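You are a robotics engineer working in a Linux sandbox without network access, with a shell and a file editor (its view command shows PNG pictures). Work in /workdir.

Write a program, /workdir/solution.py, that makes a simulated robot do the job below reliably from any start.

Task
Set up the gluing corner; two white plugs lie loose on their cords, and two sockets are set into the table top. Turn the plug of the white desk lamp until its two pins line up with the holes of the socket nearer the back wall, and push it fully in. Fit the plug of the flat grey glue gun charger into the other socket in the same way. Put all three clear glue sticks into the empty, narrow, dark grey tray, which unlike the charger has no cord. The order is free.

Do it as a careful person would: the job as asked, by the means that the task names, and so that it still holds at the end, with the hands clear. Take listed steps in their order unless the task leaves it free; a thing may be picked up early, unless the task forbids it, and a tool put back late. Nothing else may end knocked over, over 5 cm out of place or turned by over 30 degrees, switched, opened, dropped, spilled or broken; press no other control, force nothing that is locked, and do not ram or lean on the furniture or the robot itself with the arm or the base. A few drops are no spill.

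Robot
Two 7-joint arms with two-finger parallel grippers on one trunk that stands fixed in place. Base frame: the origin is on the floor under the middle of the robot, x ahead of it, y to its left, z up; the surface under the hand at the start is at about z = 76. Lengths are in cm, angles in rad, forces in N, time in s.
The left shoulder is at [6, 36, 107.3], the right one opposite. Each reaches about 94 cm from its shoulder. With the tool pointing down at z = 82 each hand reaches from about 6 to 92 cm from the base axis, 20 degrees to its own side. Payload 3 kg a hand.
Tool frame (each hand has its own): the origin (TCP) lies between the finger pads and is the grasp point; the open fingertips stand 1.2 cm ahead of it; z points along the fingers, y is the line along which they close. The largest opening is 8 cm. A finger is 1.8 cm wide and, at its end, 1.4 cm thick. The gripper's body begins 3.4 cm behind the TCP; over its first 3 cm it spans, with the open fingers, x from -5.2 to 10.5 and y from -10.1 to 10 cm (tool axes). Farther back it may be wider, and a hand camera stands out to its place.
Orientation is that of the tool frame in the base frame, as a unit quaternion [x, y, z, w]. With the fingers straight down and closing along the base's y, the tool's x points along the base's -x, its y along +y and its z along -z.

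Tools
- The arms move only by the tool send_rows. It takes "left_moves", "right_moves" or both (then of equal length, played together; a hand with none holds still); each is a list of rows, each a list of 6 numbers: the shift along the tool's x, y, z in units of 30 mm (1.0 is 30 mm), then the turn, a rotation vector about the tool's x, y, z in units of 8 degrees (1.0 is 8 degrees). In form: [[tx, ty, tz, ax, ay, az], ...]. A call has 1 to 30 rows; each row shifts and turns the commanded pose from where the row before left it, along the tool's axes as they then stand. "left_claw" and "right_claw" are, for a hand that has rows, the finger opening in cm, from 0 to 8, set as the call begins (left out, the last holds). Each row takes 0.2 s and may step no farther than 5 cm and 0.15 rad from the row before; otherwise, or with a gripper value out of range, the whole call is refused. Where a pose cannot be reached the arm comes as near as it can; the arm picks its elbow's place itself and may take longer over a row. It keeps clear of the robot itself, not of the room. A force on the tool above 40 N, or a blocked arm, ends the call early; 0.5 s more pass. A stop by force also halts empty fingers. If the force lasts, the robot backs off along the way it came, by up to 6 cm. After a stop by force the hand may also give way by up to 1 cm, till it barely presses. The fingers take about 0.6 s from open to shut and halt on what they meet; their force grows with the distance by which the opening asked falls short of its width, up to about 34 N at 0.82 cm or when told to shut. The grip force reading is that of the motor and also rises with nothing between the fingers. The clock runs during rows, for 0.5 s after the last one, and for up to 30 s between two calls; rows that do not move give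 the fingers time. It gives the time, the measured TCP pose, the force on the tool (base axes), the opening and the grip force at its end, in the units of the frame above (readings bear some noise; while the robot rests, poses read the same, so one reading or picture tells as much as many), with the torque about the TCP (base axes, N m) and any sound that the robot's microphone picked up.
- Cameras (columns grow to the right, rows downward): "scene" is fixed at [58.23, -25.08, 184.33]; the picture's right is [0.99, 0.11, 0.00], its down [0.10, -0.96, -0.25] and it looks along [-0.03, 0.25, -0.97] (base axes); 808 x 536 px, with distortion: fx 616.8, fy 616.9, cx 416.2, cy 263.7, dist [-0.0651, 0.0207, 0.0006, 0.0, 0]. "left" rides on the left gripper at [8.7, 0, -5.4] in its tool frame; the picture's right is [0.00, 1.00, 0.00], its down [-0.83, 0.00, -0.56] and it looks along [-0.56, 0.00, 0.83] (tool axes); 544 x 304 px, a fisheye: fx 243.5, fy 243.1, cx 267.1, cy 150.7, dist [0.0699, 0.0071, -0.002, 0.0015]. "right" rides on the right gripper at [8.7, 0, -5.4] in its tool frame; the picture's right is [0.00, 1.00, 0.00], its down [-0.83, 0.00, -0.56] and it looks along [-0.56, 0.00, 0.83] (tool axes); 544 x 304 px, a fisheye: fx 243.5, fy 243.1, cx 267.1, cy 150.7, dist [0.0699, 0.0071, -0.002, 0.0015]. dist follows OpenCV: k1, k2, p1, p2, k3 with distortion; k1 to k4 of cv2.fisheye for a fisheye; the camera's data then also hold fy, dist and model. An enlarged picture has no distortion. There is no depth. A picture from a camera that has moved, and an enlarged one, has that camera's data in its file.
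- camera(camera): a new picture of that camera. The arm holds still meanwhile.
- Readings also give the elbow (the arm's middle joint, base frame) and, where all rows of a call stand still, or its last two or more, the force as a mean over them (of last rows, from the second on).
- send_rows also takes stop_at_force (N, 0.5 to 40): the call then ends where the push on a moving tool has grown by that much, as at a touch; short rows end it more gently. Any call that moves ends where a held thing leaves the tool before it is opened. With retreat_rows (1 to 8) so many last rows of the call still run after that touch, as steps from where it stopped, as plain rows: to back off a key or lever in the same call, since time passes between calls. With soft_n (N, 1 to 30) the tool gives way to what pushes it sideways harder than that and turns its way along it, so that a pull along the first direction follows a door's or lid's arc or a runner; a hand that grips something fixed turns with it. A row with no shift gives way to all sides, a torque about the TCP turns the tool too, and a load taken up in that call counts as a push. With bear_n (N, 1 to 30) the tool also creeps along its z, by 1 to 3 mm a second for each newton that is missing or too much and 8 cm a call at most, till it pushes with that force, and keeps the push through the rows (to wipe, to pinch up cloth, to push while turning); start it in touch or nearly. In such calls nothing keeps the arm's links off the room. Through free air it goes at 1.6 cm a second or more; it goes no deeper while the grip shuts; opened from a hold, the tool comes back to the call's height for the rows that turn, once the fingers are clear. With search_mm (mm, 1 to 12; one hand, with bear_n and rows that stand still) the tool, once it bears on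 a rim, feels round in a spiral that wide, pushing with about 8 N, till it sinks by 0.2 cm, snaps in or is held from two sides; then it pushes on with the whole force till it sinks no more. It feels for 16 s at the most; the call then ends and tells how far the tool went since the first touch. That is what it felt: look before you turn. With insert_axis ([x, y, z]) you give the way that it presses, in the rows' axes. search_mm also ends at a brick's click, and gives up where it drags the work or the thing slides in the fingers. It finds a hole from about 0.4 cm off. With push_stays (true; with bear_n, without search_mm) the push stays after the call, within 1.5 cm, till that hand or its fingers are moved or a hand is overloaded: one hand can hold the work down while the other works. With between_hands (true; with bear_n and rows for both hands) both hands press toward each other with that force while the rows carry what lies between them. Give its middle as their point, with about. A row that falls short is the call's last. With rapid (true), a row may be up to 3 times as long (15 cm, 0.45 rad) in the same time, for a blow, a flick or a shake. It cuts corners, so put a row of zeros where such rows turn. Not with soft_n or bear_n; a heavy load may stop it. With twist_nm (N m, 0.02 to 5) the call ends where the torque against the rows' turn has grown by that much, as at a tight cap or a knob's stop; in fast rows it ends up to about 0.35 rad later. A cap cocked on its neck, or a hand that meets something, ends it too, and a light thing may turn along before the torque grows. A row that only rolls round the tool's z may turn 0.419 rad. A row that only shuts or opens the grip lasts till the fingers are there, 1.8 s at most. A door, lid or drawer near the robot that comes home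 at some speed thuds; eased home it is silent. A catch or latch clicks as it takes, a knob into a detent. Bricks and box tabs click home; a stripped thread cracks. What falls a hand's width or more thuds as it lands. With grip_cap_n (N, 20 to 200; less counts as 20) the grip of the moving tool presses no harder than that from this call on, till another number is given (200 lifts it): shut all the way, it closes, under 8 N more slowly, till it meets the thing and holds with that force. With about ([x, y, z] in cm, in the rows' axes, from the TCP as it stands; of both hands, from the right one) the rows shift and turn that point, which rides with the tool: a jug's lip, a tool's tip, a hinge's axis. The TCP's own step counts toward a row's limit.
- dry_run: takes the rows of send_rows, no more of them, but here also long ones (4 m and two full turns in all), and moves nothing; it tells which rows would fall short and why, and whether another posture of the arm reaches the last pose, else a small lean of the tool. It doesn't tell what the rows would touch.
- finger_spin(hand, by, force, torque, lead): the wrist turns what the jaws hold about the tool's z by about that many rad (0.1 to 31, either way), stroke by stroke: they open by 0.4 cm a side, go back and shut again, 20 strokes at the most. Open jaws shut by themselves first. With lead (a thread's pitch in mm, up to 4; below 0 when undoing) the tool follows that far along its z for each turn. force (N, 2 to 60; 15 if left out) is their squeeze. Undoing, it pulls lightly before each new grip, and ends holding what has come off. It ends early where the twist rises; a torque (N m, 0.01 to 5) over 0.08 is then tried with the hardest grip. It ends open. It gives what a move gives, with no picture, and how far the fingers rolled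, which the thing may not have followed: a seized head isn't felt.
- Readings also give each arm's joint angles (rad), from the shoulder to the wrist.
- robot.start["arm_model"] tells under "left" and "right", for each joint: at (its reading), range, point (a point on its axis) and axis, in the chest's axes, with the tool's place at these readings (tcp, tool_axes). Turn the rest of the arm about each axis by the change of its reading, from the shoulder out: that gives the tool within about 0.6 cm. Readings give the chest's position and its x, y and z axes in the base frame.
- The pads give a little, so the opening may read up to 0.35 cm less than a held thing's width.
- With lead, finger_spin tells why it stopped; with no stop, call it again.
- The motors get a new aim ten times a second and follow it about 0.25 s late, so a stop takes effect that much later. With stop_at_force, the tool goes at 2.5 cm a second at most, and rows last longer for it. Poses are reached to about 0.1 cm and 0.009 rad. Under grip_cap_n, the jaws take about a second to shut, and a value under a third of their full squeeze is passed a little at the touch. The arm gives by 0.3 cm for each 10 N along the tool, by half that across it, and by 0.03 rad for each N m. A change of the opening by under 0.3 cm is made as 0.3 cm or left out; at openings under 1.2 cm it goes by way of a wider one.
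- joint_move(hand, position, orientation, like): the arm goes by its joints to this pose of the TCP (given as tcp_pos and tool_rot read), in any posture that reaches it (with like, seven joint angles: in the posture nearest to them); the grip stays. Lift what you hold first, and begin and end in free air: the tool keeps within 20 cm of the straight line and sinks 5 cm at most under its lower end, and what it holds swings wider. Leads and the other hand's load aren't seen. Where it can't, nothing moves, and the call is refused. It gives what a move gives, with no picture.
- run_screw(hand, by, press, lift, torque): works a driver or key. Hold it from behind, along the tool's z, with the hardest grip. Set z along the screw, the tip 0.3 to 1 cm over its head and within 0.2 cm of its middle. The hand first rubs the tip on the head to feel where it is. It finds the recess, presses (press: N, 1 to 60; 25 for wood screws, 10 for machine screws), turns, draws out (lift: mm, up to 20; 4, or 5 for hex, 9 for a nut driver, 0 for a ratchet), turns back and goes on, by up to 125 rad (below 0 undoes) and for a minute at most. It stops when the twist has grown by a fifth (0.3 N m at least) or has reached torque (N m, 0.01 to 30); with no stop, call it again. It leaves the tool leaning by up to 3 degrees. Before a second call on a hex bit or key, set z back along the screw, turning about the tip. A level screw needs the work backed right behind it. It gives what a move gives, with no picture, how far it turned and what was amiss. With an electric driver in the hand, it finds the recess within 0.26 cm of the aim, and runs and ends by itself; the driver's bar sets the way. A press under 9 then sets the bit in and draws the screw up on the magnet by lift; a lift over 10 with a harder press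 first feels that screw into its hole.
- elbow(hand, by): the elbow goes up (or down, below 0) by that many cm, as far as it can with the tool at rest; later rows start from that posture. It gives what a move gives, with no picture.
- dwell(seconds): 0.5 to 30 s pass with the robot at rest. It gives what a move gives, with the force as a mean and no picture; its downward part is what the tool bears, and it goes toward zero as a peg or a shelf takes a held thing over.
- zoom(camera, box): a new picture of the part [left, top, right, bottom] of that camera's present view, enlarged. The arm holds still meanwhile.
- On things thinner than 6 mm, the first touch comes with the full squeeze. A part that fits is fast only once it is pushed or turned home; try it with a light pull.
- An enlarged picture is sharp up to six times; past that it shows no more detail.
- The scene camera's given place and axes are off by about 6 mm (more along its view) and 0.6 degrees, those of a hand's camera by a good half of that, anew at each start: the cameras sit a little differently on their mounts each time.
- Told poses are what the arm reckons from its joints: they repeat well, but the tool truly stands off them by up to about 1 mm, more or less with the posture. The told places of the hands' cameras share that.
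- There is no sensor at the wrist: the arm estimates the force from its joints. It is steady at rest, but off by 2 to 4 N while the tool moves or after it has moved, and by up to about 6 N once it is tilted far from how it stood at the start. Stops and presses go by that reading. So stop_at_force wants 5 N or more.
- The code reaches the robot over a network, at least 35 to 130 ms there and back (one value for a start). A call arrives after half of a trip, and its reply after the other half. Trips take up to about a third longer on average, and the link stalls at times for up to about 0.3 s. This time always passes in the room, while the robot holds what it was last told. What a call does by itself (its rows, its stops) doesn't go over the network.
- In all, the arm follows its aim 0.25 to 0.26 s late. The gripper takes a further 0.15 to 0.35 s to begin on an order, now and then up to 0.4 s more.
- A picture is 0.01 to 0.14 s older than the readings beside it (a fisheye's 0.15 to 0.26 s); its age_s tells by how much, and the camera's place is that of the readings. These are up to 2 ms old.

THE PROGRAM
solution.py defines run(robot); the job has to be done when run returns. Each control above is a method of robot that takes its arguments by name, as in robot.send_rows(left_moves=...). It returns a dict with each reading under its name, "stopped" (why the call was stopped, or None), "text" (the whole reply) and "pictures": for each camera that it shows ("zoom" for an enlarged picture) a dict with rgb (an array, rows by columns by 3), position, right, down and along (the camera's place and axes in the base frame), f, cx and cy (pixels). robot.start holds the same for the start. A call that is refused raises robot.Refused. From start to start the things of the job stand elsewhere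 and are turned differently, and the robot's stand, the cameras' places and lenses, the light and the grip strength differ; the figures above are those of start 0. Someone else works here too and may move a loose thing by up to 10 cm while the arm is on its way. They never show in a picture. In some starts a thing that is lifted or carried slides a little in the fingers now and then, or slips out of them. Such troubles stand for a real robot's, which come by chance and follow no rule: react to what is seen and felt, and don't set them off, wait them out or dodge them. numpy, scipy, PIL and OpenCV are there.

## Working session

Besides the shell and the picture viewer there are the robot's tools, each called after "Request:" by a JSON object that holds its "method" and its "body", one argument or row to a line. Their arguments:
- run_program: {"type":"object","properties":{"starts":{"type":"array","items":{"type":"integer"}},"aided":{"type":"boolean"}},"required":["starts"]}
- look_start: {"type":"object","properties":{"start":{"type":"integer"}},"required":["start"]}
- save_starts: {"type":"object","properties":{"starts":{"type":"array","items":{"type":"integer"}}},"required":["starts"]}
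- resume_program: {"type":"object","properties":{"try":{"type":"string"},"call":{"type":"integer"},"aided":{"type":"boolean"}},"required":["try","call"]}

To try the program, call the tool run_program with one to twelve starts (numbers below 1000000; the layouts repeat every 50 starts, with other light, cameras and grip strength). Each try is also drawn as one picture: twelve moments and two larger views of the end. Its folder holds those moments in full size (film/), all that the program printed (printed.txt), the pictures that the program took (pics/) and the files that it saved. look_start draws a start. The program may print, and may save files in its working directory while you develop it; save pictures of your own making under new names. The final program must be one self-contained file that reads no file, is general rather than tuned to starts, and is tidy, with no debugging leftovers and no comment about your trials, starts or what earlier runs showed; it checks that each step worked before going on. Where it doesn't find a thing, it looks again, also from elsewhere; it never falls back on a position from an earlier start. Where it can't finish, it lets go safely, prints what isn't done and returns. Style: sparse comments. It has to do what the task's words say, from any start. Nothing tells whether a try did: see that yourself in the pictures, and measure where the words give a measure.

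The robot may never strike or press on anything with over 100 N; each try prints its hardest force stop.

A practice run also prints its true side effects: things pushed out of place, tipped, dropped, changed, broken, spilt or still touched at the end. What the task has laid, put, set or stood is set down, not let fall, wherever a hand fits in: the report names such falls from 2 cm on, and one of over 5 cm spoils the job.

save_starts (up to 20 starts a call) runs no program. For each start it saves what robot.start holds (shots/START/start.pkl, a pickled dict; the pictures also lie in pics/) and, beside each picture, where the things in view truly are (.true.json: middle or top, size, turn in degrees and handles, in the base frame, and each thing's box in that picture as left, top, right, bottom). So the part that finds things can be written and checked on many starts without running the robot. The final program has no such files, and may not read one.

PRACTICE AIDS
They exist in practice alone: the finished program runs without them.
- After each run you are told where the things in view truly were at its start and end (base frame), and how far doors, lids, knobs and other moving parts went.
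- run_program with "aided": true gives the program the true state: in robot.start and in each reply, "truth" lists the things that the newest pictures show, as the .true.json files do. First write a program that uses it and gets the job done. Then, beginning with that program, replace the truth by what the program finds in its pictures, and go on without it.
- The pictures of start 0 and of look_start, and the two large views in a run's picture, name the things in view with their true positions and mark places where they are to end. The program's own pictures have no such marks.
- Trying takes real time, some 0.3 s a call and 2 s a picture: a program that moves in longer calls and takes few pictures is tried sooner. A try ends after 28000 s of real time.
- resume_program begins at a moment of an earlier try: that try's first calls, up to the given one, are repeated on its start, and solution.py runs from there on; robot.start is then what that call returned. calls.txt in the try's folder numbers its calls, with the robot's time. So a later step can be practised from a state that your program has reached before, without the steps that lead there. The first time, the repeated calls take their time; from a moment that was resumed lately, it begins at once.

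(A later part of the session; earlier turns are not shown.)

```bash
cd /workdir && cat src/i_scene.py src/f_cord.py
```

```text
# ---------------------------------------------------------------- the scene

PLUGS = ("lamp", "charger")
CABINET_Z = TABLE_Z + 12


class Survey(list):
    """Pictures from one camera, to which a closer one is added where they show a place badly."""

    def __init__(self, camera, views):
        super().__init__(views)
        self.camera = camera

    def showing(self, point, radius, detail=0.1):
        def margin(view):
            px = view.project(point)
            return min(np.minimum(px, view.size - px).min() * view.pixel(point), radius)
        view = max(self, key=lambda view: margin(view) - 20 * view.pixel(point))
        if margin(view) < min(radius, margin(self[0]) - 1) or view.pixel(point) > detail:
            if margin(self[0]) > 0 and self.camera:
                view = self.camera.zoom(point, radius)
                self.append(view)
        return view


def flat_gap(pose, half, points):
    """Level distance of points from a thing's footprint."""
    return box_distance(((points - pose.centre) @ yawed(bearing(pose.frame[:, 0])))[..., :2], half[:2])


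Ending = collections.namedtuple("Ending", "seat cost start turn via")


def best_of(things, least):
    return max((thing for thing in things if thing.score > least), key=lambda thing: thing.score, default=None)


class Scene:
    """What is known of the table: its frame lies at the far socket, x toward the wall."""

    def __init__(self, table):
        self.place(table)
        self.tray = None
        self.devices, self.plugs, self.cords, self.sticks = {}, {}, {}, []
        self.homes, self.mirages = {}, []
        self.unlit, self.told_apart = None, False

    def place(self, table):
        self.table = table
        self.sockets = {"lamp": table, "charger": Pose(table.world([-SOCKET_SPACING, 0, 0]), table.frame)}

    def seated(self, name):
        return name in self.homes and self.plugs.get(name) is self.homes[name]

    def moved(self, name, plug):
        """Notes where a hand left a plug; the light charger follows its cord and has to be found anew."""
        self.plugs[name] = self.homes.get(name, plug)
        if name == "charger":
            self.devices.pop(name, None)

    def area(self):
        """Points spread over the part of the table where the work lies."""
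        u, v = np.meshgrid(np.arange(-76, 9, 2.0), np.arange(-12, 63, 2.0))
        return self.table.world(np.stack([u, v, 0 * u], -1)[(u < -24) | (v < 35)])

    def on_table(self, points, margin):
        u, v, _ = np.moveaxis(self.table.local(points), -1, 0)
        return (u > -72 - margin) & (u < 7.5 + margin) & (v > -8 - margin) & ((u < -22) | (v < 35))

    def outlet(self, name):
        return self.devices[name].world(OUTLET[name]) if name in self.devices else None

    def charger_gap(self, points):
        return flat_gap(self.devices["charger"], CHARGER_HALF, points).min() if "charger" in self.devices else np.inf

    def blocks(self, *without):
        table = self.table
        blocks = [Block(table, (8.5, -100, -5), (30, 100, 100)),
                  Block(table, (-37, -100, -50), (10, -14.5, 12)),
                  Block(table, (-9, -50, 0), (9, -19, 40)),
                  Block(table, (-16, 37, -1), (8, 75, 13)),
                  Block(table, (-59.4, 59, -1), (-53.7, 72, 12.2)),
                  Block(table, (-58.4, 55.6, 6.5), (-54.7, 60, 12.2), 1.5)]
        blocks += [Block(socket, (-4.2, -4.2, -1), (4.2, 4.2, 0)) for socket in self.sockets.values()]
        if "lamp" in self.devices:
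            lamp = self.devices["lamp"]
            blocks += [Block(lamp, (-8, -8, 0), (8, 8, 3.0), 8), Block(lamp, (-1.6, -1.6, 0), (1.6, 1.6, 42), 1.6),
                       Block(lamp, (-3, -32, 33), (12, 3, 45))]
        if "charger" in self.devices and "charger" not in without:
            blocks.append(Block(self.devices["charger"], -CHARGER_HALF, CHARGER_HALF + [0, 0, 0.3]))
        if self.tray and "tray" not in without:
            blocks.append(Block(self.tray, -TRAY_HALF, TRAY_HALF))
        return blocks + [Block(plug, (-1.8, -2.8, -3), PLUG_HALF, 0.5) for name, plug in self.plugs.items()
                         if name + " plug" not in without]

    def floor(self, points):
        """The height of what a plug would stand on at these places."""
        plates = np.min([flat_gap(socket, PLATE_HALF, points) for socket in self.sockets.values()], 0)
        return np.where(plates < 0, PLATE_Z, TABLE_Z)

    def doubt(self, thing):
        """How often a closer look has shown nothing at this thing's place."""
        return sum(norm((thing.centre - place)[:2]) < 2.5 for place in self.mirages)

    def vacant(self, blocks, point, radius):
        point = np.r_[point[:2], TABLE_Z + 0.5]
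        return self.on_table(point, -radius) and min(block.distance(point) for block in blocks) > radius

    def read_boxes(self, views):
        """Finds the tray and the charger; one that is hidden now keeps its last place."""
        top = table_view(views, self.table, TABLE_Z + 1, 0.2)
        trays, chargers = [], []
        for box in box_candidates(top, self.on_table(top.grid(), 2))[:3]:
            view = views.showing(box.centre, 8)
            trays.append(fit_tray(view, box, (1, 1)))
            chargers.append(fit_charger(view, box))
            trays[-1].score += box.score + 0.5 * box.dark - 1.5 * max(chargers[-1].score - 0.4, 0)
            chargers[-1].score += box.score
        note("boxes", [t.score for t in trays], [c.score for c in chargers])  # dbg
        self.tray = best_of(trays, 1.3) or self.tray
        charger = best_of([box for box in chargers if not self.tray or norm(box.centre - self.tray.centre) > 6], 0.95)
        if charger:
            self.devices["charger"] = charger

    def read_lamp(self, views):
        lamps = []
        for floor, across in ((TABLE_Z, (-14, 45)), (CABINET_Z, (-45, -10))):
            lamps += lamp_candidates(table_view(views, self.table, floor + 2, 0.2, (-50, 9), across))
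        note("lamps", [(self.table.local(l.centre).round(1).tolist(), round(np.degrees(bearing(self.table.frame.T @ l.frame[:, 0]))), l.score) for l in lamps])  # dbg
        lamp, known = best_of(lamps, 0.62), self.devices.get("lamp")
        if lamp and not (known and norm(lamp.centre - known.centre) < 0.5):
            self.devices["lamp"] = lamp

    def glow(self, view):
        """How much brighter the table has become under the lamp's head; not a number if that is out of sight."""
        u, v = np.meshgrid(np.arange(-70, 8, 2.0), np.arange(-8, 90, 2.0))
        points = self.table.world(np.stack([u, v, 0 * u], -1))
        points = points[view.shows(points)]
        share = (1 + (norm(points - self.devices["lamp"].world([5, -25, 0])) / 35) ** 2) ** -2
        change = sample(view.log_grey(2) - self.unlit.log_grey(2), view.project(points))
        near, far = share >= np.percentile(share, 88), share <= np.median(share)
        expected, seen = (np.median(values[near]) - np.median(values[far]) for values in (share, change))
        return seen / expected if expected > 0.08 else np.nan

    def read_light(self, view):
        """The lamp shines once its plug is in a socket, which shows whether the first plug was rightly named."""
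        self.unlit = self.unlit or view
        if len(self.homes) != 1 or self.told_apart or "lamp" not in self.devices:
            return
        glow, self.told_apart = self.glow(view), True
        note("glow", glow)  # dbg
        loose = "lamp" not in self.plugs or norm((self.plugs["lamp"].centre - self.table.centre)[:2]) > 2
        if glow < 0.08 if "lamp" in self.homes else glow > 0.25 and loose:
            note("SETBACK swapped")  # dbg
            self.plugs = {name: self.plugs[other] for name, other in zip(PLUGS, PLUGS[::-1]) if other in self.plugs}
            self.homes.clear()

    def plugs_in(self, views):
        """What looks like a plug in these pictures; a seated one is given its seat's pose."""
        top = table_view(views, self.table, TABLE_Z + 3.3, 0.12, (-62, 9), (-14, 38))
        for name, socket in self.sockets.items():
            if name in self.homes and views[0].shows(socket.centre, 20):
                if fit_plugged(views.showing(socket.centre, 5), socket).score < 0.22:
                    del self.homes[name]
        found = list(self.homes.values())
        found += [plug for plug in self.plugs.values() if plug not in found and not views[0].shows(plug.centre)]
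        for guess in plug_candidates(top, self.on_table(top.grid(), 3), 7):
            if all(norm((guess.centre - other.centre)[:2]) > 2.5 for other in found):
                plug = fit_plug(views.showing(guess.centre, 4), guess.centre, 0.8, self)
                if plug.score > 0.25 and all(norm(plug.centre - other.centre) > 2.5 for other in found):
                    found.append(Pose(plug.centre, plug.frame, plug.score + 0.5 * guess.score - 0.15 * self.doubt(plug)))
        found = sorted(found, key=lambda plug: -plug.score)[:4]
        return [plug for plug in found if plug.score > found[0].score - 0.45]

    def tracer(self, views, plugs):
        """A function that follows cords through these pictures."""
        top = table_view(views, self.table, CORD_Z, 0.08, (-66, 9), (-14, 40))
        grid = top.grid()
        covered = ~(self.on_table(grid, -0.5) & top.seen)
        if "charger" in self.devices:
            covered |= flat_gap(self.devices["charger"], CHARGER_HALF, grid) < 0.4
        for plug in plugs:
            covered |= flat_gap(plug, PLUG_HALF, views[0].at_height(grid, plug.centre[2])) < 0.6
        return functools.partial(trace_cord, top, cord_maps(top), covered)

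    def caught_strand(self, name, plug, views):
        """The part of a cord that comes out from under its own plug."""
        rim, ways = rectangle(PLUG_HALF + 0.5, 0.3)
        front = rim[:, 1] > -PLUG_HALF[1]
        steps = self.tracer(views, [plug])(plug.world(rim[front]), ways[front] @ plug.frame.T, 15)
        return cord_to(steps, self.outlet(name), 8, 15)[1]

    def read_plugs(self, views):
        """Finds the plugs and tells them apart by following their cords."""
        found = self.plugs_in(views)
        trace = self.tracer(views, found)
        options = {name: [(-21.0, None, None)] for name in PLUGS}
        for plug in found:
            steps = trace(plug.world(SLEEVE_END), -plug.frame[:, 1], 25)
            for name in PLUGS:
                outlet = self.outlet(name)
                score, path = (-10.0, np.zeros((0, 3))) if outlet is None else cord_to(
                    steps, views[0].at_height(outlet, CORD_Z), CORD_LENGTH[name] - 1.5, CORD_LENGTH[name])
                score = max(score, -15) + 25 * (min(plug.score, 0.95) - 0.85) - 5 * max(self.drag(name, plug) - 5, 0)
                if plug is self.homes.get(name):
                    score = 100.0
                elif name in self.plugs:
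                    strayed = norm((plug.centre - self.plugs[name].centre)[:2])
                    score += (20 if self.told_apart else 5) * max(1 - strayed / 10, 0)
                options[name].append((score, plug, path))
        note("plugs", [(self.table.local(p.centre)[:2].round().tolist(), round(p.score, 2), round(a[0], 1), round(b[0], 1), len(a[2]) / 2, len(b[2]) / 2) for p, a, b in zip(found, options["lamp"][1:], options["charger"][1:])])  # dbg
        pair = max((pair for pair in itertools.product(*options.values())
                    if pair[0][1] is None or pair[0][1] is not pair[1][1]), key=lambda pair: pair[0][0] + pair[1][0])
        self.plugs = {name: plug for name, (_, plug, _) in zip(PLUGS, pair) if plug}
        self.cords = {name: path for name, (_, plug, path) in zip(PLUGS, pair) if plug}

    def cord(self, name):
        """The model of a plug's cord; where its device is unknown, the cord is taken to run straight."""
        plug = self.plugs[name]
        device = self.devices.get(name) or Pose(plug.world([0, -CORD_LENGTH[name] - 8, 0]), plug.frame @ yawed(np.pi / 2))
        return Cord(name, plug, self.cords[name], device)

    def upset(self, name, cord, trail):
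        """The cost of where a cord drags or pushes its device on these ways."""
        joints = cord.joints(trail)
        device = joints[:, :, -1]
        moved = norm(device - device[0]).max(0)
        if name not in self.devices or name == "lamp":
            return (name in self.devices) * 3 * np.maximum(moved - 0.5, 0)
        discs = device[:, :, None] + (joints[:, :, -2] - device)[:, :, None] * np.array([[-0.45], [0], [0.45]])
        sink = lambda gaps, room: np.maximum(room - gaps.min(-1), 0)
        cost = 0.12 * moved
        for block in self.blocks(name, name + " plug"):
            depth = sink(block.distance(discs), CHARGER_HALF[1])
            cost += depth.max(0) - depth[0]
        inset = self.table.local(device)[..., 1] + 8
        cost += 1.2 * np.maximum(min(inset[0, 0], 11) - inset.min(0), 0) + 20 * (inset.min(0) < 4)
        wanted = [(self.sockets[name].centre, 2.5)]
        if not self.seated("lamp") and "lamp" in self.plugs:
            wanted += [(self.sockets["lamp"].centre, 2.5), (self.plugs["lamp"].centre, 1.0)]
            wanted += [(point, 0.15) for point in self.cords["lamp"][::6]]
        return cost + sum(weight * sink(norm((discs[-1] - place)[..., :2]), 8) for place, weight in wanted)

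    def endings(self, name, shoulder):
        """The ways to seat a plug, straight or by a detour, rated by where its cord and its device come to lie."""
        plug, socket, cord = self.plugs[name], self.sockets[name], self.cord(name)
        seats = [Pose(socket.world(SEATED), socket.frame @ yawed(quarter), 1.0) for quarter in (np.pi / 2, -np.pi / 2)]
        ways = [way for seat in seats for way in goals_at(plug, seat)]
        blocks = self.blocks(name + " plug", "charger")
        vias = [socket.world(far * heading(k * np.pi / 6)) for far in (7, 13, 19, 25) for k in range(12)]
        vias = np.array([(plug.centre + socket.centre) / 2]
                        + [via for via in vias if self.vacant(blocks, via, 3.5) and norm((via - shoulder)[:2]) < 80])
        turns = np.repeat([way.turn / 2 for way in ways], len(vias))
        legs = [np.c_[np.tile(shift[:, :2], (len(ways), 1)), turns] for shift in (vias - plug.centre, socket.centre - vias)]
        trail = cord.carry(*legs)
        line = cord.joints(trail[-1])[:, 2:-1]
        costs = self.upset(name, cord, trail) + 2 * cord.strain(trail[-1])
        costs += 0.2 * turns ** 2 + 6 * np.maximum(2 * np.abs(turns) - 3.5, 0)
        for other, place in self.sockets.items():
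            weight = 14 if other == name else 3 * (not self.seated(other))
            costs += weight * np.clip(1 - flat_gap(place, PLUG_HALF[1::-1], line).min(1) / 2, 0, 1) ** 2
        detours = norm(legs[0][:, :2]) + norm(legs[1][:, :2]) - norm((socket.centre - plug.centre)[:2])
        costs = (costs + 0.1 * detours + 2 * (detours > 0.01)).reshape(len(ways), -1)
        globals()["DEBUG"] = cord, trail.reshape(len(trail), len(ways), len(vias), -1), costs  # dbg
        note("endings", costs.min(), [(round(np.degrees(w.turn)), row[0], row.min(), self.table.local(vias[row.argmin()])[:2]) for w, row in zip(ways, costs)])  # dbg
        return [Ending(Pose(way.centre, way.frame, 1.0), row[k] - costs.min(), plug, way.turn, vias[k] if k else NOWHERE)
                for way, row in zip(ways, costs) for k in {0, row.argmin()}]

    def drag(self, name, plug):
        """How far the cord would have to drag its device for the plug to stand at this pose."""
        outlet = self.outlet(name)
        return 0.0 if outlet is None else max(norm(plug.world([0, -5.3, 0]) - outlet) + 2.5 - CORD_LENGTH[name], 0)

    def bare(self, points):
        """Where nothing known lies on the table."""
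        free = self.on_table(points, 1.0)
        things = [(self.tray, TRAY_HALF), (self.devices.get("charger"), CHARGER_HALF)]
        things += [(plug, PLUG_HALF + 1) for plug in self.plugs.values()]
        things += [(socket, PLATE_HALF) for socket in self.sockets.values()]
        for thing, half in things:
            if thing:
                free &= flat_gap(thing, half, points) > 0.7
        if "lamp" in self.devices:
            free &= norm((points - self.devices["lamp"].centre)[..., :2]) > 9.5
        cords = np.concatenate([np.zeros((1, 3)), *self.cords.values()])
        return free & (cKDTree(cords[:, :2]).query(points[..., :2], distance_upper_bound=2)[0] > 1.2)

    def sticks_in(self, top, views, count, known=()):
        """Likely sticks lying in a top view, the surest first."""
        sticks = []
        for guess in (*known, *stick_candidates(top, self.bare(top.grid()), np.radians(np.arange(0, 180, 2.5)), count)):
            stick = fit_stick(views.showing(guess.centre, 7), guess)
            line = stick.world(np.outer(np.arange(-4, 5), [1, 0, 0]))
            stick.score *= min(guess.score / 0.55, 1) * min(self.bare(line).mean() + 0.35, 1) * 0.7 ** self.doubt(stick)
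            if any(box and flat_gap(box, TRAY_HALF, line).max() < 2.4 for box in (self.tray, self.devices.get("charger"))):
                stick.score *= 0.5
            sticks.append(stick)
        note("sticks", [(self.table.local(s.centre)[:2].round(1).tolist(), round(float(s.score), 2)) for s in sticks])  # dbg
        return sorted((stick for stick in sticks if stick.score > 0.45), key=lambda stick: -stick.score)

    def read_sticks(self, views, least):
        top = table_view(views, self.table, TABLE_Z + STICK_RADIUS, 0.1, (-76, -24), (-12, 64))
        self.sticks = [stick for stick in self.sticks_in(top, views, 8) if stick.score > least]


# ---------------------------------------------------------------- cords

CORD_LENGTH = {"lamp": 21.5, "charger": 19.5}
CORD_STEP, CORD_Z = 0.5, TABLE_Z + 1
CORD_TURNS = 32
OUTLET = {"lamp": np.array([0.5, 8.0, 0.6]), "charger": np.array([5.9, 0, -0.4])}


def cord_maps(top):
    """For each direction, how much each place looks like a light cord running that way."""
    reach = int(0.9 / top.step)
    y, x = np.mgrid[-reach:reach + 1, -reach:reach + 1] * top.step
    maps = []
    for angle in np.arange(CORD_TURNS // 2) * 2 * np.pi / CORD_TURNS:
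        along, across = x * np.cos(angle) + y * np.sin(angle), y * np.cos(angle) - x * np.sin(angle)
        bands = [np.exp(-0.5 * ((across - at) / width) ** 2 - 0.5 * (along / 0.25) ** 2)
                 for at, width in ((0, 0.12), (-0.42, 0.08), (0.42, 0.08))]
        middle, left, right = (cv2.filter2D(top.grey, -1, band / band.sum()) for band in bands)
        maps.append(np.minimum(middle - left, middle - right))
    maps = np.array(maps)
    best = maps.max(0)
    return np.tanh(np.maximum(maps, 0) / 0.08) * (np.maximum(maps, 0) / (np.maximum(best, 0) + 0.005)) ** 2


def trace_cord(top, maps, covered, starts, ways, length):
    """The likeliest paths of a cord from one of these points on, step by step; covered places count as neutral."""
    px, turn = top.pixels(np.atleast_2d(starts)), bearing(np.atleast_2d(ways)) - top.angle
    gain, steps = np.zeros(len(px)), []
    bends = np.array([-0.9, -0.6, -0.4, -0.2, 0, 0.2, 0.4, 0.6, 0.9, np.pi])
    cost = np.minimum(1.2 * bends ** 2 + 0.2 * np.abs(bends), 3.0)
    size = np.array(top.grey.shape[::-1])
    for _ in range(int(length / CORD_STEP)):
        parent = np.repeat(np.arange(len(px)), len(bends))
        turn = (turn[:, None] + bends).ravel()
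        px = px[parent] + heading(turn)[:, :2] * CORD_STEP / top.step
        column, row = np.clip(np.rint(px).astype(int), 0, size - 1).T
        k = np.rint(turn / (2 * np.pi) * CORD_TURNS).astype(int) % CORD_TURNS
        look = maps[k % len(maps), row, column]
        look = np.where(covered[row, column], np.maximum(look, 0.35), look)
        gain = (gain[:, None] - cost).ravel() + 2 * (np.minimum(look, 0.6) - 0.6)
        order = np.argsort(-gain)
        cell = (np.rint(px[order] * top.step / 0.25) @ [1, 1000] * CORD_TURNS + k[order]).astype(int)
        keep = order[np.sort(np.unique(cell, return_index=True)[1])[:6000]]
        px, turn, gain = px[keep], turn[keep], gain[keep]
        steps.append((top.world(px), turn + top.angle, gain, parent[keep]))
    return steps


def cord_to(steps, end, least, most):
    """The traced path of about this length that best ends at a point, if that is known, with its score."""
    options = []
    for n, (points, _, gain, _) in enumerate(steps):
        length = (n + 1) * CORD_STEP
        value = gain - max(least - length, 0) - 3 * max(length - most, 0)
        if end is not None:
            value -= 4 * np.maximum(norm((points - end)[:, :2]) - 0.8, 0)
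        options.append((value.max(), n, value.argmax()))
    score, n, k = max(options)
    path = []
    for points, _, _, parent in steps[n::-1]:
        path.append(points[k])
        k = parent[k]
    return score, np.array(path[::-1])


class Cord:
    """A plug, its cord and its device as a level chain whose joints spring back to their present bends.

    A state is the plug's place and the bearings of the links."""

    LINKS, HELD, FRICTION = 11, 30.0, {"plug": 0.01, "lamp": 0.3, "charger": 0.03}

    def __init__(self, name, plug, path, device):
        points = np.concatenate([[plug.world(SLEEVE_END)], path[:-1], [device.world(OUTLET[name])]])[:, :2]
        along = np.r_[0, np.cumsum(norm(np.diff(points, axis=0)))]
        points = np.stack([np.interp(np.linspace(0, along[-1], self.LINKS + 1), along, x) for x in points.T], 1)
        links = np.diff(np.concatenate([[plug.centre[:2]], points, [device.centre[:2]]]), axis=0)
        self.lengths, self.rest = norm(links), np.r_[plug.centre[:2], np.unwrap(bearing(links))][None]
        self.friction = self.FRICTION[name]
        ends = self.ends(self.rest)
        for growth in [max((CORD_LENGTH[name] - 1.5) / along[-1], 1) ** 0.125] * 8:
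            self.lengths[1:-1] *= growth
            self.rest = self.settle(self.rest, ends, [self.HELD] * 2)

    def joints(self, states):
        first = np.insert(states[..., None, :2], 2, TABLE_Z + 0.5, -1)
        return np.cumsum(np.concatenate([first, self.lengths[:, None] * heading(states[..., 2:])], -2), -2)

    def ends(self, states):
        return np.concatenate([self.joints(states)[:, [0, -1], :2], states[:, [2, -1], None]], 2)

    def strain(self, states):
        return norm(np.diff((states - self.rest)[:, 2:])) ** 2

    def settle(self, states, ends, frictions):
        """Lets the chain spring back as far as friction at its ends allows."""
        size, scale = states.shape[1], np.array([[1, 1, 1.5], [1, 1, 3.5]])
        bend = np.diff(np.eye(size)[2:], axis=0)
        spring, damping = bend.T @ bend, np.diag(0.3 * (np.arange(size) > 1))
        J = np.zeros((len(states), 2, 3, size))
        J[:, :, [0, 1], [0, 1]] = J[:, 0, 2, 2] = J[:, 1, 2, -1] = 1
        for _ in range(6):
            error = (ends - self.ends(states)) * scale
            weight = np.sqrt(np.minimum(frictions / (norm(error) + 0.05), 10))[..., None]
            J[:, 1, :2, 2:] = inv(self.lengths[:, None] * heading(states[:, 2:] + np.pi / 2)[..., :2])
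            A = (J * (scale * weight)[..., None]).reshape(-1, 6, size)
            pull = turned(inv(A), (error * weight).reshape(-1, 6)) - (states - self.rest) @ spring
            states = states + np.linalg.solve(inv(A) @ A + spring + damping, pull[..., None])[..., 0]
        return states

    def carry(self, *legs):
        """The states that the chain goes through while the plug is shifted and turned, leg by leg."""
        trail = [np.repeat(self.rest, len(legs[0]), 0)]
        plug = self.ends(trail[0])[:, 0]
        for move in np.repeat(legs, 20, 0) / 20:
            plug = plug + move
            ends = np.stack([plug, self.ends(trail[-1])[:, 1]], 1)
            trail.append(self.settle(trail[-1], ends, [self.HELD, self.friction]))
        return np.array(trail)

    def release(self, states):
        for _ in range(10):
            states = self.settle(states, self.ends(states), [self.FRICTION["plug"], self.friction])
        return states
```

```bash
cd /workdir && sed -n 310,450p src/j_job.py
```

```text
                frame = rot(-across * pitch) @ seat.frame
                return Pose(pins - frame @ PIN_ENDS, frame)

            edge = seat.centre - SEATED + self.scene.table.frame @ AT_EDGE
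            goals += [Goal(pitched(pitch, seat.world(PIN_ENDS + short * UP)), cost + 20 * (abs(pitch) + short), turn, ending)
                      for pitch in (0, -0.09, 0.09) for short in (0, 0.6)]
            goals += [Goal(pitched(pitch, edge), cost + 5, turn, ending, facing)
                      for facing in (outward, -outward) for pitch in (0, 0.25, 0.5)]
        return goals

    def handier_goals(self, arm, blocks, name, endings, plug):
        """Places near a plug where it can be grasped squarely even after its cord has sprung back, or else nearer ones."""
        scene, cord, frame = self.scene, self.scene.cord(name), righted(plug, np.pi).frame
        shifts = [np.zeros(3)] + [far * heading(way) for far in (3, 6, 9, 12) for way in np.arange(8) * np.pi / 4]
        moves = np.array([shift + turn * UP for shift in shifts for turn in np.radians(np.arange(-90, 91, 30))
                          if scene.vacant(blocks, plug.centre + shift, 3.0)])
        if not len(moves):
            return []

        def standing(move, frame):
            return Pose(np.r_[plug.centre[:2] + move[:2], TABLE_Z + rest_height(frame)], yawed(move[2]) @ frame)

        def cost_from(move):
            pose = standing(move, frame)
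            return pairings(arm, blocks, PLUG, pose, self.plug_goals(endings, pose))[2].min(initial=np.inf)

        trail = cord.carry(moves)
        lasting = cord.ends(cord.release(trail[-1]))[:, 0] - cord.ends(cord.rest)[:, 0]
        efforts = norm(moves * [0.3, 0.3, 1]) + scene.upset(name, cord, trail) + 8 + 3 * self.fetches[name]
        out = (plug.centre - arm.chain.shoulder)[:2]
        gains = norm(out) - np.maximum(norm(out + lasting[:, :2]), EASY_REACH)
        costs = {k: efforts[k] + 24 - 1.5 * gains[k] for k in np.argsort(efforts - 1.5 * gains)[:8] if gains[k] > 1.5}
        handy = ((k, cost_from(lasting[k])) for k in np.argsort(efforts))
        for k, cost in itertools.islice(((k, cost) for k, cost in handy if cost < BLOCKED), 24):
            costs[k] = efforts[k] + (cost + min(cost_from(moves[k]), cost + 16)) / 2
        frames = [frame] + [righted(plug, most).frame for most in (0, 0.5, 0.8, 1.1) if most + 0.15 < abs(roll_of(plug))]
        return [Goal(standing(moves[k], frame), cost + 12 * abs(frame[2, 0]), moves[k, 2])
                for k, cost in costs.items() for frame in frames]

    def plan_plug(self, blocks, name, endings, plug):
        arms = self.rig.arms[:1]
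        skews = np.radians([0, -11, 11, -22, 22])
        plan = plan_move(arms, blocks, self.handlings[name], plug, self.plug_goals(endings, plug), skews)
        if plan and plan.cost < 22:
            return plan
        goals = self.handier_goals(arms[0], blocks, name, endings, plug)
        handling = PLUG_FALLEN if abs(roll_of(plug)) > 0.45 else PLUG_CORNERS
        return goals and plan_move(arms, blocks, handling, plug, goals, limit=plan.cost if plan else BLOCKED) or plan

    def pull_cord(self, path, blocks, goals_for, heights):
        """Pinches a cord somewhere along a path, at the first of these heights where it runs, and pulls it to a goal."""
        arm, best = self.rig.arms[0], None
        for k in range(1, len(path) - 1):
            bit = Pose(path[k] + 1.5 * UP, yawed(bearing(path[k + 1] - path[k - 1])))
            goals = goals_for(k * CORD_STEP, bit)
            plan = goals and plan_move([arm], blocks, CORD, bit, goals, limit=best.cost if best else BLOCKED)
            if plan:
                best, tool = plan, bit.carrying(plan.grasp)
        if not best:
            raise Setback("the cord cannot be reached")
        note("tug", self.scene.table.local(tool.centre), self.scene.table.local(best.goal.centre), best.cost, np.degrees(tool.tilt), np.degrees(best.goal.turn))  # dbg
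        self.travel(arm, tool.raised(HOVER), CORD.opening)
        for height in heights:
            arm.grip(CORD.opening)
            arm.go(tool.centre + height * UP, pace=0.4, stop_at_force=10)
            arm.grip(0)
            arm.camera.picture(); note("pinch", height, arm.gap)  # dbg
            if arm.gap > 0.2:
                goal, way = plan_carry(arm, blocks, CORD, best.grasp, [best.goal])
                if goal:
                    arm.follow(way, pace=0.4, stop_at_force=12)
                arm.go(np.r_[arm.pose.centre[:2], CORD_Z + 0.5], pace=0.4, stop_at_force=10)
                arm.camera.picture(); note("tugged", arm.gap)  # dbg
                break
        arm.grip(CORD.release)
        arm.go(arm.pose.centre + HOVER * UP, pace=0.5)
        arm.camera.picture()  # dbg

    def draw_nearer(self, name, blocks):
        """Draws a plug that the fingers cannot take nearer by its cord."""
        scene = self.scene
        path, outlet = scene.cords[name], scene.outlet(name)
        out = (scene.plugs[name].centre - self.rig.arms[0].chain.shoulder) * [1, 1, 0]
        shifts = [far * heading(way) for far in (4, 7, 10) for way in np.arange(16) * np.pi / 8]

        def goals_for(along, bit):
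            slack = len(path) * CORD_STEP - along - 1.5
            return [Goal(Pose(bit.centre + shift, bit.frame), 12 + 0.4 * along + norm(out + shift) - norm(out), 0.0)
                    for shift in shifts if norm(out + shift) < norm(out) - 2
                    and scene.vacant(blocks, bit.centre + shift, 1.5)
                    and (outlet is None or norm(bit.centre + shift - outlet) < slack)]

        self.pull_cord(path[:-11], blocks, goals_for, (2.5, 0.8, -0.8))

    def free_cord(self, name, seat):
        """Draws a cord out from under its plug and lays it behind the plate, whose edge then holds it back."""
        path = self.scene.caught_strand(name, seat, self.survey())[:12]
        self.scene.plugs[name] = seat.raised(0.6)
        bend, way = seat.world([0, -5, 0]), seat.frame @ unit([np.sign(seat.local(path[0])[0]), -0.35, 0])
        note("strand", seat.local(path[::3])[:, :2])  # dbg
        if not self.scene.on_table(bend + CORD_LENGTH[name] * way, 0):
            raise Setback("the plug stands on its cord")

        def goals_for(along, bit):
            pivot = np.r_[bend[:2], bit.centre[2]]
            length, turn = norm(bit.centre - pivot), wrap(bearing(way) - bearing(bit.frame[:, 0]))
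            via = pivot + length * unit(way + unit(bit.centre - pivot))
            return [Goal(Pose(pivot + length * way, yawed(share * turn) @ bit.frame), along + 2 - 2 * share,
                         share * turn, via=via) for share in (0, 0.5, 1)]

        self.pull_cord(path, self.scene.blocks("charger"), goals_for, (-0.2, -1.0))

    def connect(self, name):
        """Takes a plug to its socket and pushes it home, or else to a place from where that can be done."""
        scene, socket, own = self.scene, self.scene.sockets[name], [name + " plug"]
        if name == "charger" and scene.charger_gap(socket.centre) < 5:
            own.append("charger")
        blocks, endings = scene.blocks(*own), scene.endings(name, self.rig.arms[0].chain.shoulder)
        take = functools.partial(self.take, choose=functools.partial(self.plan_plug, blocks, name, endings),
                                 look=self.look_at_plug, without=own)
        plan = take(righted(scene.plugs[name])) or take(self.inspect(scene.plugs[name]))
        load = self.load
        self.fetches[name] += not (plan and plan.goal.ending)
        if not plan:
            return self.draw_nearer(name, blocks)
        try:
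            if plan.goal.ending:
                plan.grasp.score += 2
                self.plug_in(name, endings)
            else:
                self.set_down([plan.goal])
        except Setback:
            if self.load and norm((load.origin.centre - load.arm.chain.shoulder)[:2]) > EASY_REACH + 5:
                self.put_back(self.handier_goals(load.arm, blocks, name, endings, load.origin))
            raise
        finally:
            scene.moved(name, load.pose if self.load else load.left_at)

    def plug_in(self, name, endings):
        arm, load, socket = self.load.arm, self.load, self.scene.sockets[name]
        self.look_at_held_plug()
```

```bash
cd /workdir && cat src/h_plan.py
```

```text
# ---------------------------------------------------------------- planning

BLOCKED = 50.0
HOVER = 7.0
TRANSIT_Z = TABLE_Z + 17
NOWHERE = np.full(3, np.nan)


class Block:
    """An upright box, its upright edges rounded, that the arms keep clear of."""

    def __init__(self, pose, low, high, rounding=0.0):
        self.pose = Pose(pose.world(np.add(low, high) / 2), pose.frame)
        self.half, self.rounding = np.subtract(high, low) / 2, rounding

    def distance(self, points):
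        x, y, z = np.moveaxis(np.abs(self.pose.local(points)) - self.half, -1, 0)
        x, y = x + self.rounding, y + self.rounding
        flat = np.hypot(np.maximum(x, 0), np.maximum(y, 0)) + np.minimum(np.maximum(x, y), 0) - self.rounding
        return np.hypot(np.maximum(flat, 0), np.maximum(z, 0)) + np.minimum(np.maximum(flat, z), 0)


def clearance(blocks, centres, radii):
    """The least gap between each set of spheres and the table or a block."""
    gaps = centres[..., 2] - TABLE_Z
    for block in blocks:
        gaps = np.minimum(gaps, block.distance(centres))
    return gaps - radii


def hand_cost(blocks, centres, frames, gap, load=None):
    """Grows as the hand comes near something, and is huge where it would touch."""
    balls, radii, body = hand_spheres(gap)
    if load is not None:
        balls = np.concatenate([np.broadcast_to(balls, (len(load), *balls.shape)), load[..., :3]], 1)
        radii = np.concatenate([radii, load[0, :, 3]])
    gaps = clearance(blocks, balls @ inv(frames) + centres[:, None], radii)
    return crowding(gaps[:, :body].min(1), 1.5) + crowding(gaps[:, body:].min(1), 0.4)


def crowding(gap, wanted):
    return 2 * np.maximum(1 - gap / wanted, 0) ** 2 + (gap < 0) * (BLOCKED - 20 * gap)


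def play(chain, joints, paths, blocks, gap, load=None):
    """Runs paths through the arm model; returns their costs and the postures they end in."""
    effort, risk, miss = np.zeros((3, len(paths)))
    for leg, (a, b) in enumerate(zip(paths.swapaxes(0, 1)[:-1], paths.swapaxes(0, 1)[1:])):
        for point in np.linspace(a, b, step_count(a, b, 4.0, 0.22) + 1)[1:]:
            frames, before = waypoint_frame(point), joints
            joints, error = chain.track(joints, point[:, :3], frames)
            effort += np.abs(joints - before) @ [1, 1, 1, 1, 0.6, 0.6, 0.4]
            miss = np.maximum(miss, error)
            if leg:
                cost = hand_cost(blocks, point[:, :3], frames, gap, load if leg < paths.shape[1] - 2 else None)
                risk = np.maximum(risk, cost + crowding(clearance(blocks, *chain.links(joints)).min(1), 2.5))
    limit = np.minimum(joints - chain.low, chain.high - joints).min(1)
    return 0.1 * effort + risk + 6 * np.maximum(0.25 - limit, 0) + (miss > 0.4) * (BLOCKED + miss), joints


def both_ways(turn):
    turn = wrap(turn)
    return turn, turn - 2 * np.pi * np.where(turn < 0, -1, 1)


def wrist_change(chain, starts, ends):
    """Roughly how far the last joint turns between two waypoints."""
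    swing = bearing(ends[..., :3] - chain.shoulder) - bearing(starts[..., :3] - chain.shoulder)
    return wrap(swing) - (ends[..., 5] - starts[..., 5])


def routes(chain, joints, starts, goals, heights, blocks, gap, load=None, vias=NOWHERE):
    """The best way from each start to its goal: up, across and down. Returns costs, postures, paths.

    An empty hand may turn either way round; a loaded one turns as its goal says, and passes its via point."""
    options, extra = [], []
    turns = goals[:, 5] - starts[:, 5]
    turns = both_ways(turns) if load is None else [turns]
    for turn, (rank, height), inward in itertools.product(turns, enumerate(heights), (0, 1)):
        end = goals.copy()
        end[:, 5] = starts[:, 5] + turn
        up, over = starts.copy(), end.copy()
        up[:, 2] = np.maximum(starts[:, 2], height)
        over[:, 2] = np.maximum(end[:, 2], height)
        via = (up + over) / 2
        if inward:
            out = via[:, :2] - chain.shoulder[:2]
            via[:, :2] = chain.shoulder[:2] + unit(out) * np.clip(norm(out) - 6, 45, 62 if load is None else 90)[:, None]
            via[:, 5] = over[:, 5] if load is None else via[:, 5]
        via[:, :2] = np.where(np.isnan(vias), via[:, :3], vias)[:, :2]
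        options.append(np.stack([starts, up, via, over, end], 1))
        extra.append(np.full(len(starts), 0.3 * rank + 0.3 * inward))
    paths, costs = np.concatenate(options), np.concatenate(extra)
    owner = np.tile(np.arange(len(starts)), len(options))
    ends = joints[owner]
    likely = chain.overturn(ends[:, 6] + wrist_change(chain, paths[:, 0], paths[:, -1])) < 1.0
    costs[~likely] = np.inf
    if likely.any():
        played, ends[likely] = play(chain, ends[likely], paths[likely], blocks, gap,
                                    None if load is None else load[owner[likely]])
        costs[likely] += played
    best = costs.reshape(len(options), -1).argmin(0) * len(starts) + np.arange(len(starts))
    return costs[best], ends[best], paths[best]


class Goal(Pose):
    """A place for a thing and the turn that leads there.

    A plug's goal belongs to an ending and, if the plug is pivoted there, has the way the tool's x must face."""

    def __init__(self, pose, cost, turn, ending=None, facing=(0, 0, 0), via=NOWHERE):
        super().__init__(pose.centre, pose.frame)
        self.cost, self.turn, self.ending, self.facing = cost, turn, ending, np.array(facing, float)
        self.via = ending.via if ending else via


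def goals_at(thing, pose, cost=0.0):
    turns = both_ways(bearing(pose.frame[:, 0]) - bearing(thing.frame[:, 0]))
    return [Goal(pose, cost + 0.1 * turn ** 2, turn) for turn in turns]


def gathered(things, *names):
    return [np.array([getattr(thing, name) for thing in things], float) for name in names]


class Handling:
    """How a kind of thing is held: grasps in its own frame, finger openings, covering spheres, carrying heights."""

    def __init__(self, grasps, opening, release, spheres, lifts):
        self.grasps, self.opening, self.release = grasps, opening, release
        self.spheres, self.lifts = np.array(spheres, float), lifts

    def load(self, centres, frames):
        """The covering spheres in the tool frames of these grasps."""
        balls = (self.spheres[:, :3] - centres[:, None]) @ frames
        return np.concatenate([balls, np.broadcast_to(self.spheres[:, 3:], (*balls.shape[:2], 1))], -1)


def tip_depth(pitch):
    """How far the fingertips reach below the TCP when the tool leans."""
    return 1.2 * np.cos(pitch) + 0.9 * abs(np.sin(pitch))


def pinches(axes, pitches, offsets, offset_cost, height):
    """Grasps along level axes of a thing, the TCP's height given by lean and offset; their score is a cost."""
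    return [Pose(heading(axis) * offset + UP * height(pitch, offset), tool_frame(axis + flip, pitch),
                 1.5 * pitch ** 2 + offset_cost * abs(offset) ** 3)
            for axis in np.radians(axes) for flip in (0, np.pi) for pitch in np.radians(pitches) for offset in offsets]


FAR_LEANS = (0, 20, 32, 42, 52)
PLUG_SPHERES = [(0, 0, 0, 2.3), (0, 0, -2.2, 0.9), (0, -2.8, 0.15, 0.5)]
END_PINCHES = [Pose(0.15 * UP - 1.8 * grasp.frame[:, 2], grasp.frame, 12.0)
               for grasp in pinches([0], np.r_[-85:-20:10, 25:90:10], [0], 0.0, lambda *_: 0.0)]
PLUG = Handling(pinches([90], (-30, -20, -10, 0, 10, 18, 25, 32, 39, 45, 51), (-1.5, -1.1, -0.6, 0, 0.6, 1.1, 1.5),
                        1.5, lambda pitch, offset: 0.7 - 0.25 * abs(offset)) + END_PINCHES,
                5.8, 4.8, PLUG_SPHERES, (82.5, 85.5))
PLUG_CORNERS = Handling(pinches([32, 45, 57, 90, 123, 135, 148], FAR_LEANS, (-1.0, 0, 1.0), 1.0, lambda *_: 0.4)
                        + [grasp for grasp in pinches([-15, 0, 15, 75, 90, 105], FAR_LEANS[2:], (-2.6, -2.1, 2.1, 2.6),
                                                      0.3, lambda *_: 0.5) if dot(grasp.centre, grasp.frame[:, 2]) < 0],
                        6.6, 6.6, PLUG_SPHERES, (80.5, 83.5))
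PLUG_FALLEN = Handling([Pose(np.zeros(3), rot([0, side * roll, 0])).carrying(grasp) for side in (-1, 1)
                        for roll, offsets in ((0.4, [0]), (0.6, [0]), (0.75, [0]), (0.9, [0]), (1.57, [-1.3, 1.3]))
                        for grasp in pinches([75, 90, 105], (-20, *FAR_LEANS), offsets, 1.0, lambda *_: 0.5)]
                       + [Pose(grasp.centre, grasp.frame) for grasp in END_PINCHES],
                       5.8, 5.2, PLUG_SPHERES[:1], (81.5, 84.5))
CORD = Handling(pinches([-30, 0, 30], FAR_LEANS, [0], 0.0, lambda *_: 0.0), 3.6, 3.0, [(0, 0, 0, 0.3)], (78.5, 80.0))
STICK = Handling(pinches([0], (-15, 0, 15, 30, 42), (-3.5, -2, 0, 2, 3.5), 0.06,
                         lambda pitch, offset: tip_depth(pitch) - 0.22),
                 2.6, 1.2, [(x, 0, 0, 0.4) for x in (-4.7, -2.3, 2.3, 4.7)], (81.3, 85.0, 92.0))
STICK_NARROW, STICK_ASKEW = (Handling(STICK.grasps, opening, STICK.release, STICK.spheres, STICK.lifts)
                             for opening in (1.5, 5.0))
LEANS, MOST_LEAN = np.radians(np.arange(-24, 49, 3.0)), np.radians(53)


def stretch_cost(spare):
    cost = 2 * np.maximum(1 - spare / 4, 0) ** 2 + 6 * np.maximum(1 - spare / 0.9, 0) ** 2
    return np.where(spare > -0.2, cost, np.inf)


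def standing_cost(arm, blocks, centres, frames, gap):
    costs = stretch_cost(arm.chain.spare_reach(centres, frames))
    costs[frames[:, 2, 2] > -np.cos(MOST_LEAN)] = np.inf
    near = costs < BLOCKED
    if near.any():
        costs[near] += hand_cost(blocks, centres[near], frames[near], gap)
    return costs


def lean_costs(arm, blocks, points, facing):
    """The tool's frames for all leans, facing one way, and the cost of each at each of some close points."""
    frames = tool_frame(np.full(len(LEANS), bearing(facing)), LEANS)
    room = hand_cost(blocks, np.tile(points.mean(0), (len(LEANS), 1)), frames, PLUG.release)
    return frames, 1.5 * LEANS ** 2 + room + stretch_cost(arm.chain.spare_reach(points[:, None], frames))


def placings(arm, blocks, handling, grasps, starts, goals):
    """For each grasp, held at its start, and each goal: the cost of being there and the tool's waypoint."""
    centres, frames, costs, turns, facings = gathered(goals, "centre", "frame", "cost", "turn", "facing")
    grasp_centres, grasp_frames = gathered(grasps, "centre", "frame")
    centres, frames = centres + turned(frames, grasp_centres[:, None]), frames @ grasp_frames[:, None]
    places = waypoint(centres, frames)
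    places[..., 5] = starts[:, 5:] + turns + wrap(places[..., 5] - starts[:, 5:] - turns)
    wrist = arm.joints[6] + wrist_change(arm.chain, arm.point, starts)
    middle = (arm.chain.low[6] + arm.chain.high[6]) / 2
    wrist = (middle + wrap(wrist - middle))[:, None] + wrist_change(arm.chain, starts[:, None], places)
    facing = dot(frames[..., 0], facings) >= 0.5 * norm(facings)
    costs = np.where(facing & (arm.chain.overturn(wrist) < 0.7), costs, np.inf)
    for k, goal in enumerate(goals):
        if goal.facing.any():
            costs[:, k] += lean_costs(arm, blocks, goal.ending.seat.world(grasp_centres), goal.facing)[1].min(1)
    open_ = costs < BLOCKED
    costs[open_] += standing_cost(arm, blocks, centres[open_] + 0.4 * UP, frames[open_], handling.release)
    return costs, places


def pairings(arm, blocks, handling, thing, goals, skew=0.0, container=()):
    """The grasps that can be taken, with their waypoints, and their costs and waypoints at each goal."""
    centres, frames, costs = gathered(handling.grasps, "centre", "frame", "score")
    centres, frames = thing.world(centres), yawed(skew) @ thing.frame @ frames
    costs += standing_cost(arm, [*blocks, *container], centres, frames, handling.opening)
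    costs += 0.2 * max(-arm.side * thing.centre[1] - 0.2 * thing.centre[0], 0)
    open_ = np.flatnonzero(costs < BLOCKED)
    if not len(open_):
        return [], np.zeros((0, 6)), np.zeros((0, len(goals))), None
    grasps, picks = [handling.grasps[k] for k in open_], waypoint(centres[open_], frames[open_])
    there, places = placings(arm, blocks, handling, grasps, picks, goals)
    return grasps, picks, costs[open_, None] + there, places


Plan = collections.namedtuple("Plan", "cost arm handling grasp skew goal")


def plan_move(arms, blocks, handling, thing, goals, skews=(0.0,), limit=BLOCKED, container=()):
    """The best plan for moving a thing, or None.

    Fingers that close at a skew turn the thing square. The container's blocks count only at the grasp."""
    best = Plan(limit, None, None, None, None, None)
    for skew, arm in itertools.product(skews, arms):
        grasps, picks, costs, places = pairings(arm, blocks, handling, thing, goals, skew, container)
        costs = costs + 20 * skew ** 2 + (skew != 0)
        order = np.argsort(costs, axis=None)
        for first in range(0, min(240, len(order)), 40):
            g, k = np.unravel_index(order[first:first + 40], costs.shape)
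            hopeful = costs[g, k] + 0.5 < best.cost
            if not hopeful.any():
                break
            g, k = g[hopeful], k[hopeful]
            used, which = np.unique(g, return_inverse=True)
            coming, joints, _ = plan_travel(arm, blocks, picks[used], handling.opening)
            total = costs[g, k] + coming[which]
            open_ = total < best.cost
            if not open_.any():
                continue
            g, k = g[open_], k[open_]
            load = handling.load(*gathered([grasps[i] for i in g], "centre", "frame"))
            total = total[open_] + routes(arm.chain, joints[which[open_]], picks[g], places[g, k], handling.lifts,
                                          blocks, handling.release, load, gathered(goals, "via")[0][k])[0]
            i = total.argmin()
            if total[i] < best.cost:
                best = Plan(total[i], arm, handling, grasps[g[i]], skew, goals[k[i]])
    return best if best.arm else None


def plan_carry(arm, blocks, handling, grasp, goals):
    """The best goal for a thing that is held, and the path of the tool there."""
    (costs,), (ends,) = placings(arm, blocks, handling, [grasp], arm.point[None], goals)
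    k = np.argsort(costs)[:32]
    k = k[costs[k] < BLOCKED]
    if not len(k):
        return None, None
    load = np.repeat(handling.load(grasp.centre[None], grasp.frame[None]), len(k), 0)
    ways, _, paths = routes(arm.chain, np.tile(arm.joints, (len(k), 1)), np.tile(arm.point, (len(k), 1)),
                            ends[k], handling.lifts, blocks, handling.release, load, gathered(goals, "via")[0][k])
    best = (costs[k] + ways).argmin()
    if costs[k[best]] + ways[best] > 20: dump("carry", joints=arm.joints, name=arm.name, tool=arm.pose, path=paths[best], load=load[0], blocks=[(b.pose, b.half, b.rounding) for b in blocks])  # dbg
    note("carry cost", costs[k[best]], ways[best], "turn", np.degrees(paths[best, -1, 5] - paths[best, 0, 5]))  # dbg
    return (goals[k[best]], paths[best]) if costs[k[best]] + ways[best] < BLOCKED else (None, None)


def plan_press(arm, blocks, top):
    """The tool's pose with its shut fingertips on a plug's top, and the place of their lowest edge in its frame."""
    azimuths, leans, insets = (part.ravel() for part in np.meshgrid(
        np.arange(24) * np.pi / 12, np.radians(np.arange(-18, 49, 6)), (0, 0.5, 1.0, 1.4)))
    frames, tips = tool_frame(azimuths, leans), np.stack([-0.8 * np.sign(leans), 0 * leans, 0 * leans + 1.2], -1)
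    centres = top + insets[:, None] * unit((arm.chain.shoulder - top) * [1, 1, 0]) - turned(frames, tips)
    costs = leans ** 2 + 4 * insets + standing_cost(arm, blocks, centres - 0.5 * UP, frames, 0.0)
    k = np.argsort(costs)[:60]
    costs = costs[k] + plan_travel(arm, blocks, waypoint(centres[k], frames[k]), 0.0)[0]
    best = k[costs.argmin()]
    return (Pose(centres[best], frames[best]), tips[best]) if costs.min() < BLOCKED else (None, None)


def plan_travel(arm, blocks, targets, gap):
    """Costs, end postures and paths of the empty hand going to each of these waypoints."""
    near = norm((targets[:, :3] - arm.pose.centre)[:, :2]).min() < 6
    heights = (TABLE_Z + 9, TRANSIT_Z) if near else (TRANSIT_Z, TRANSIT_Z + 9)
    return routes(arm.chain, np.tile(arm.joints, (len(targets), 1)), np.tile(arm.point, (len(targets), 1)),
                  targets, heights, blocks, gap)
```

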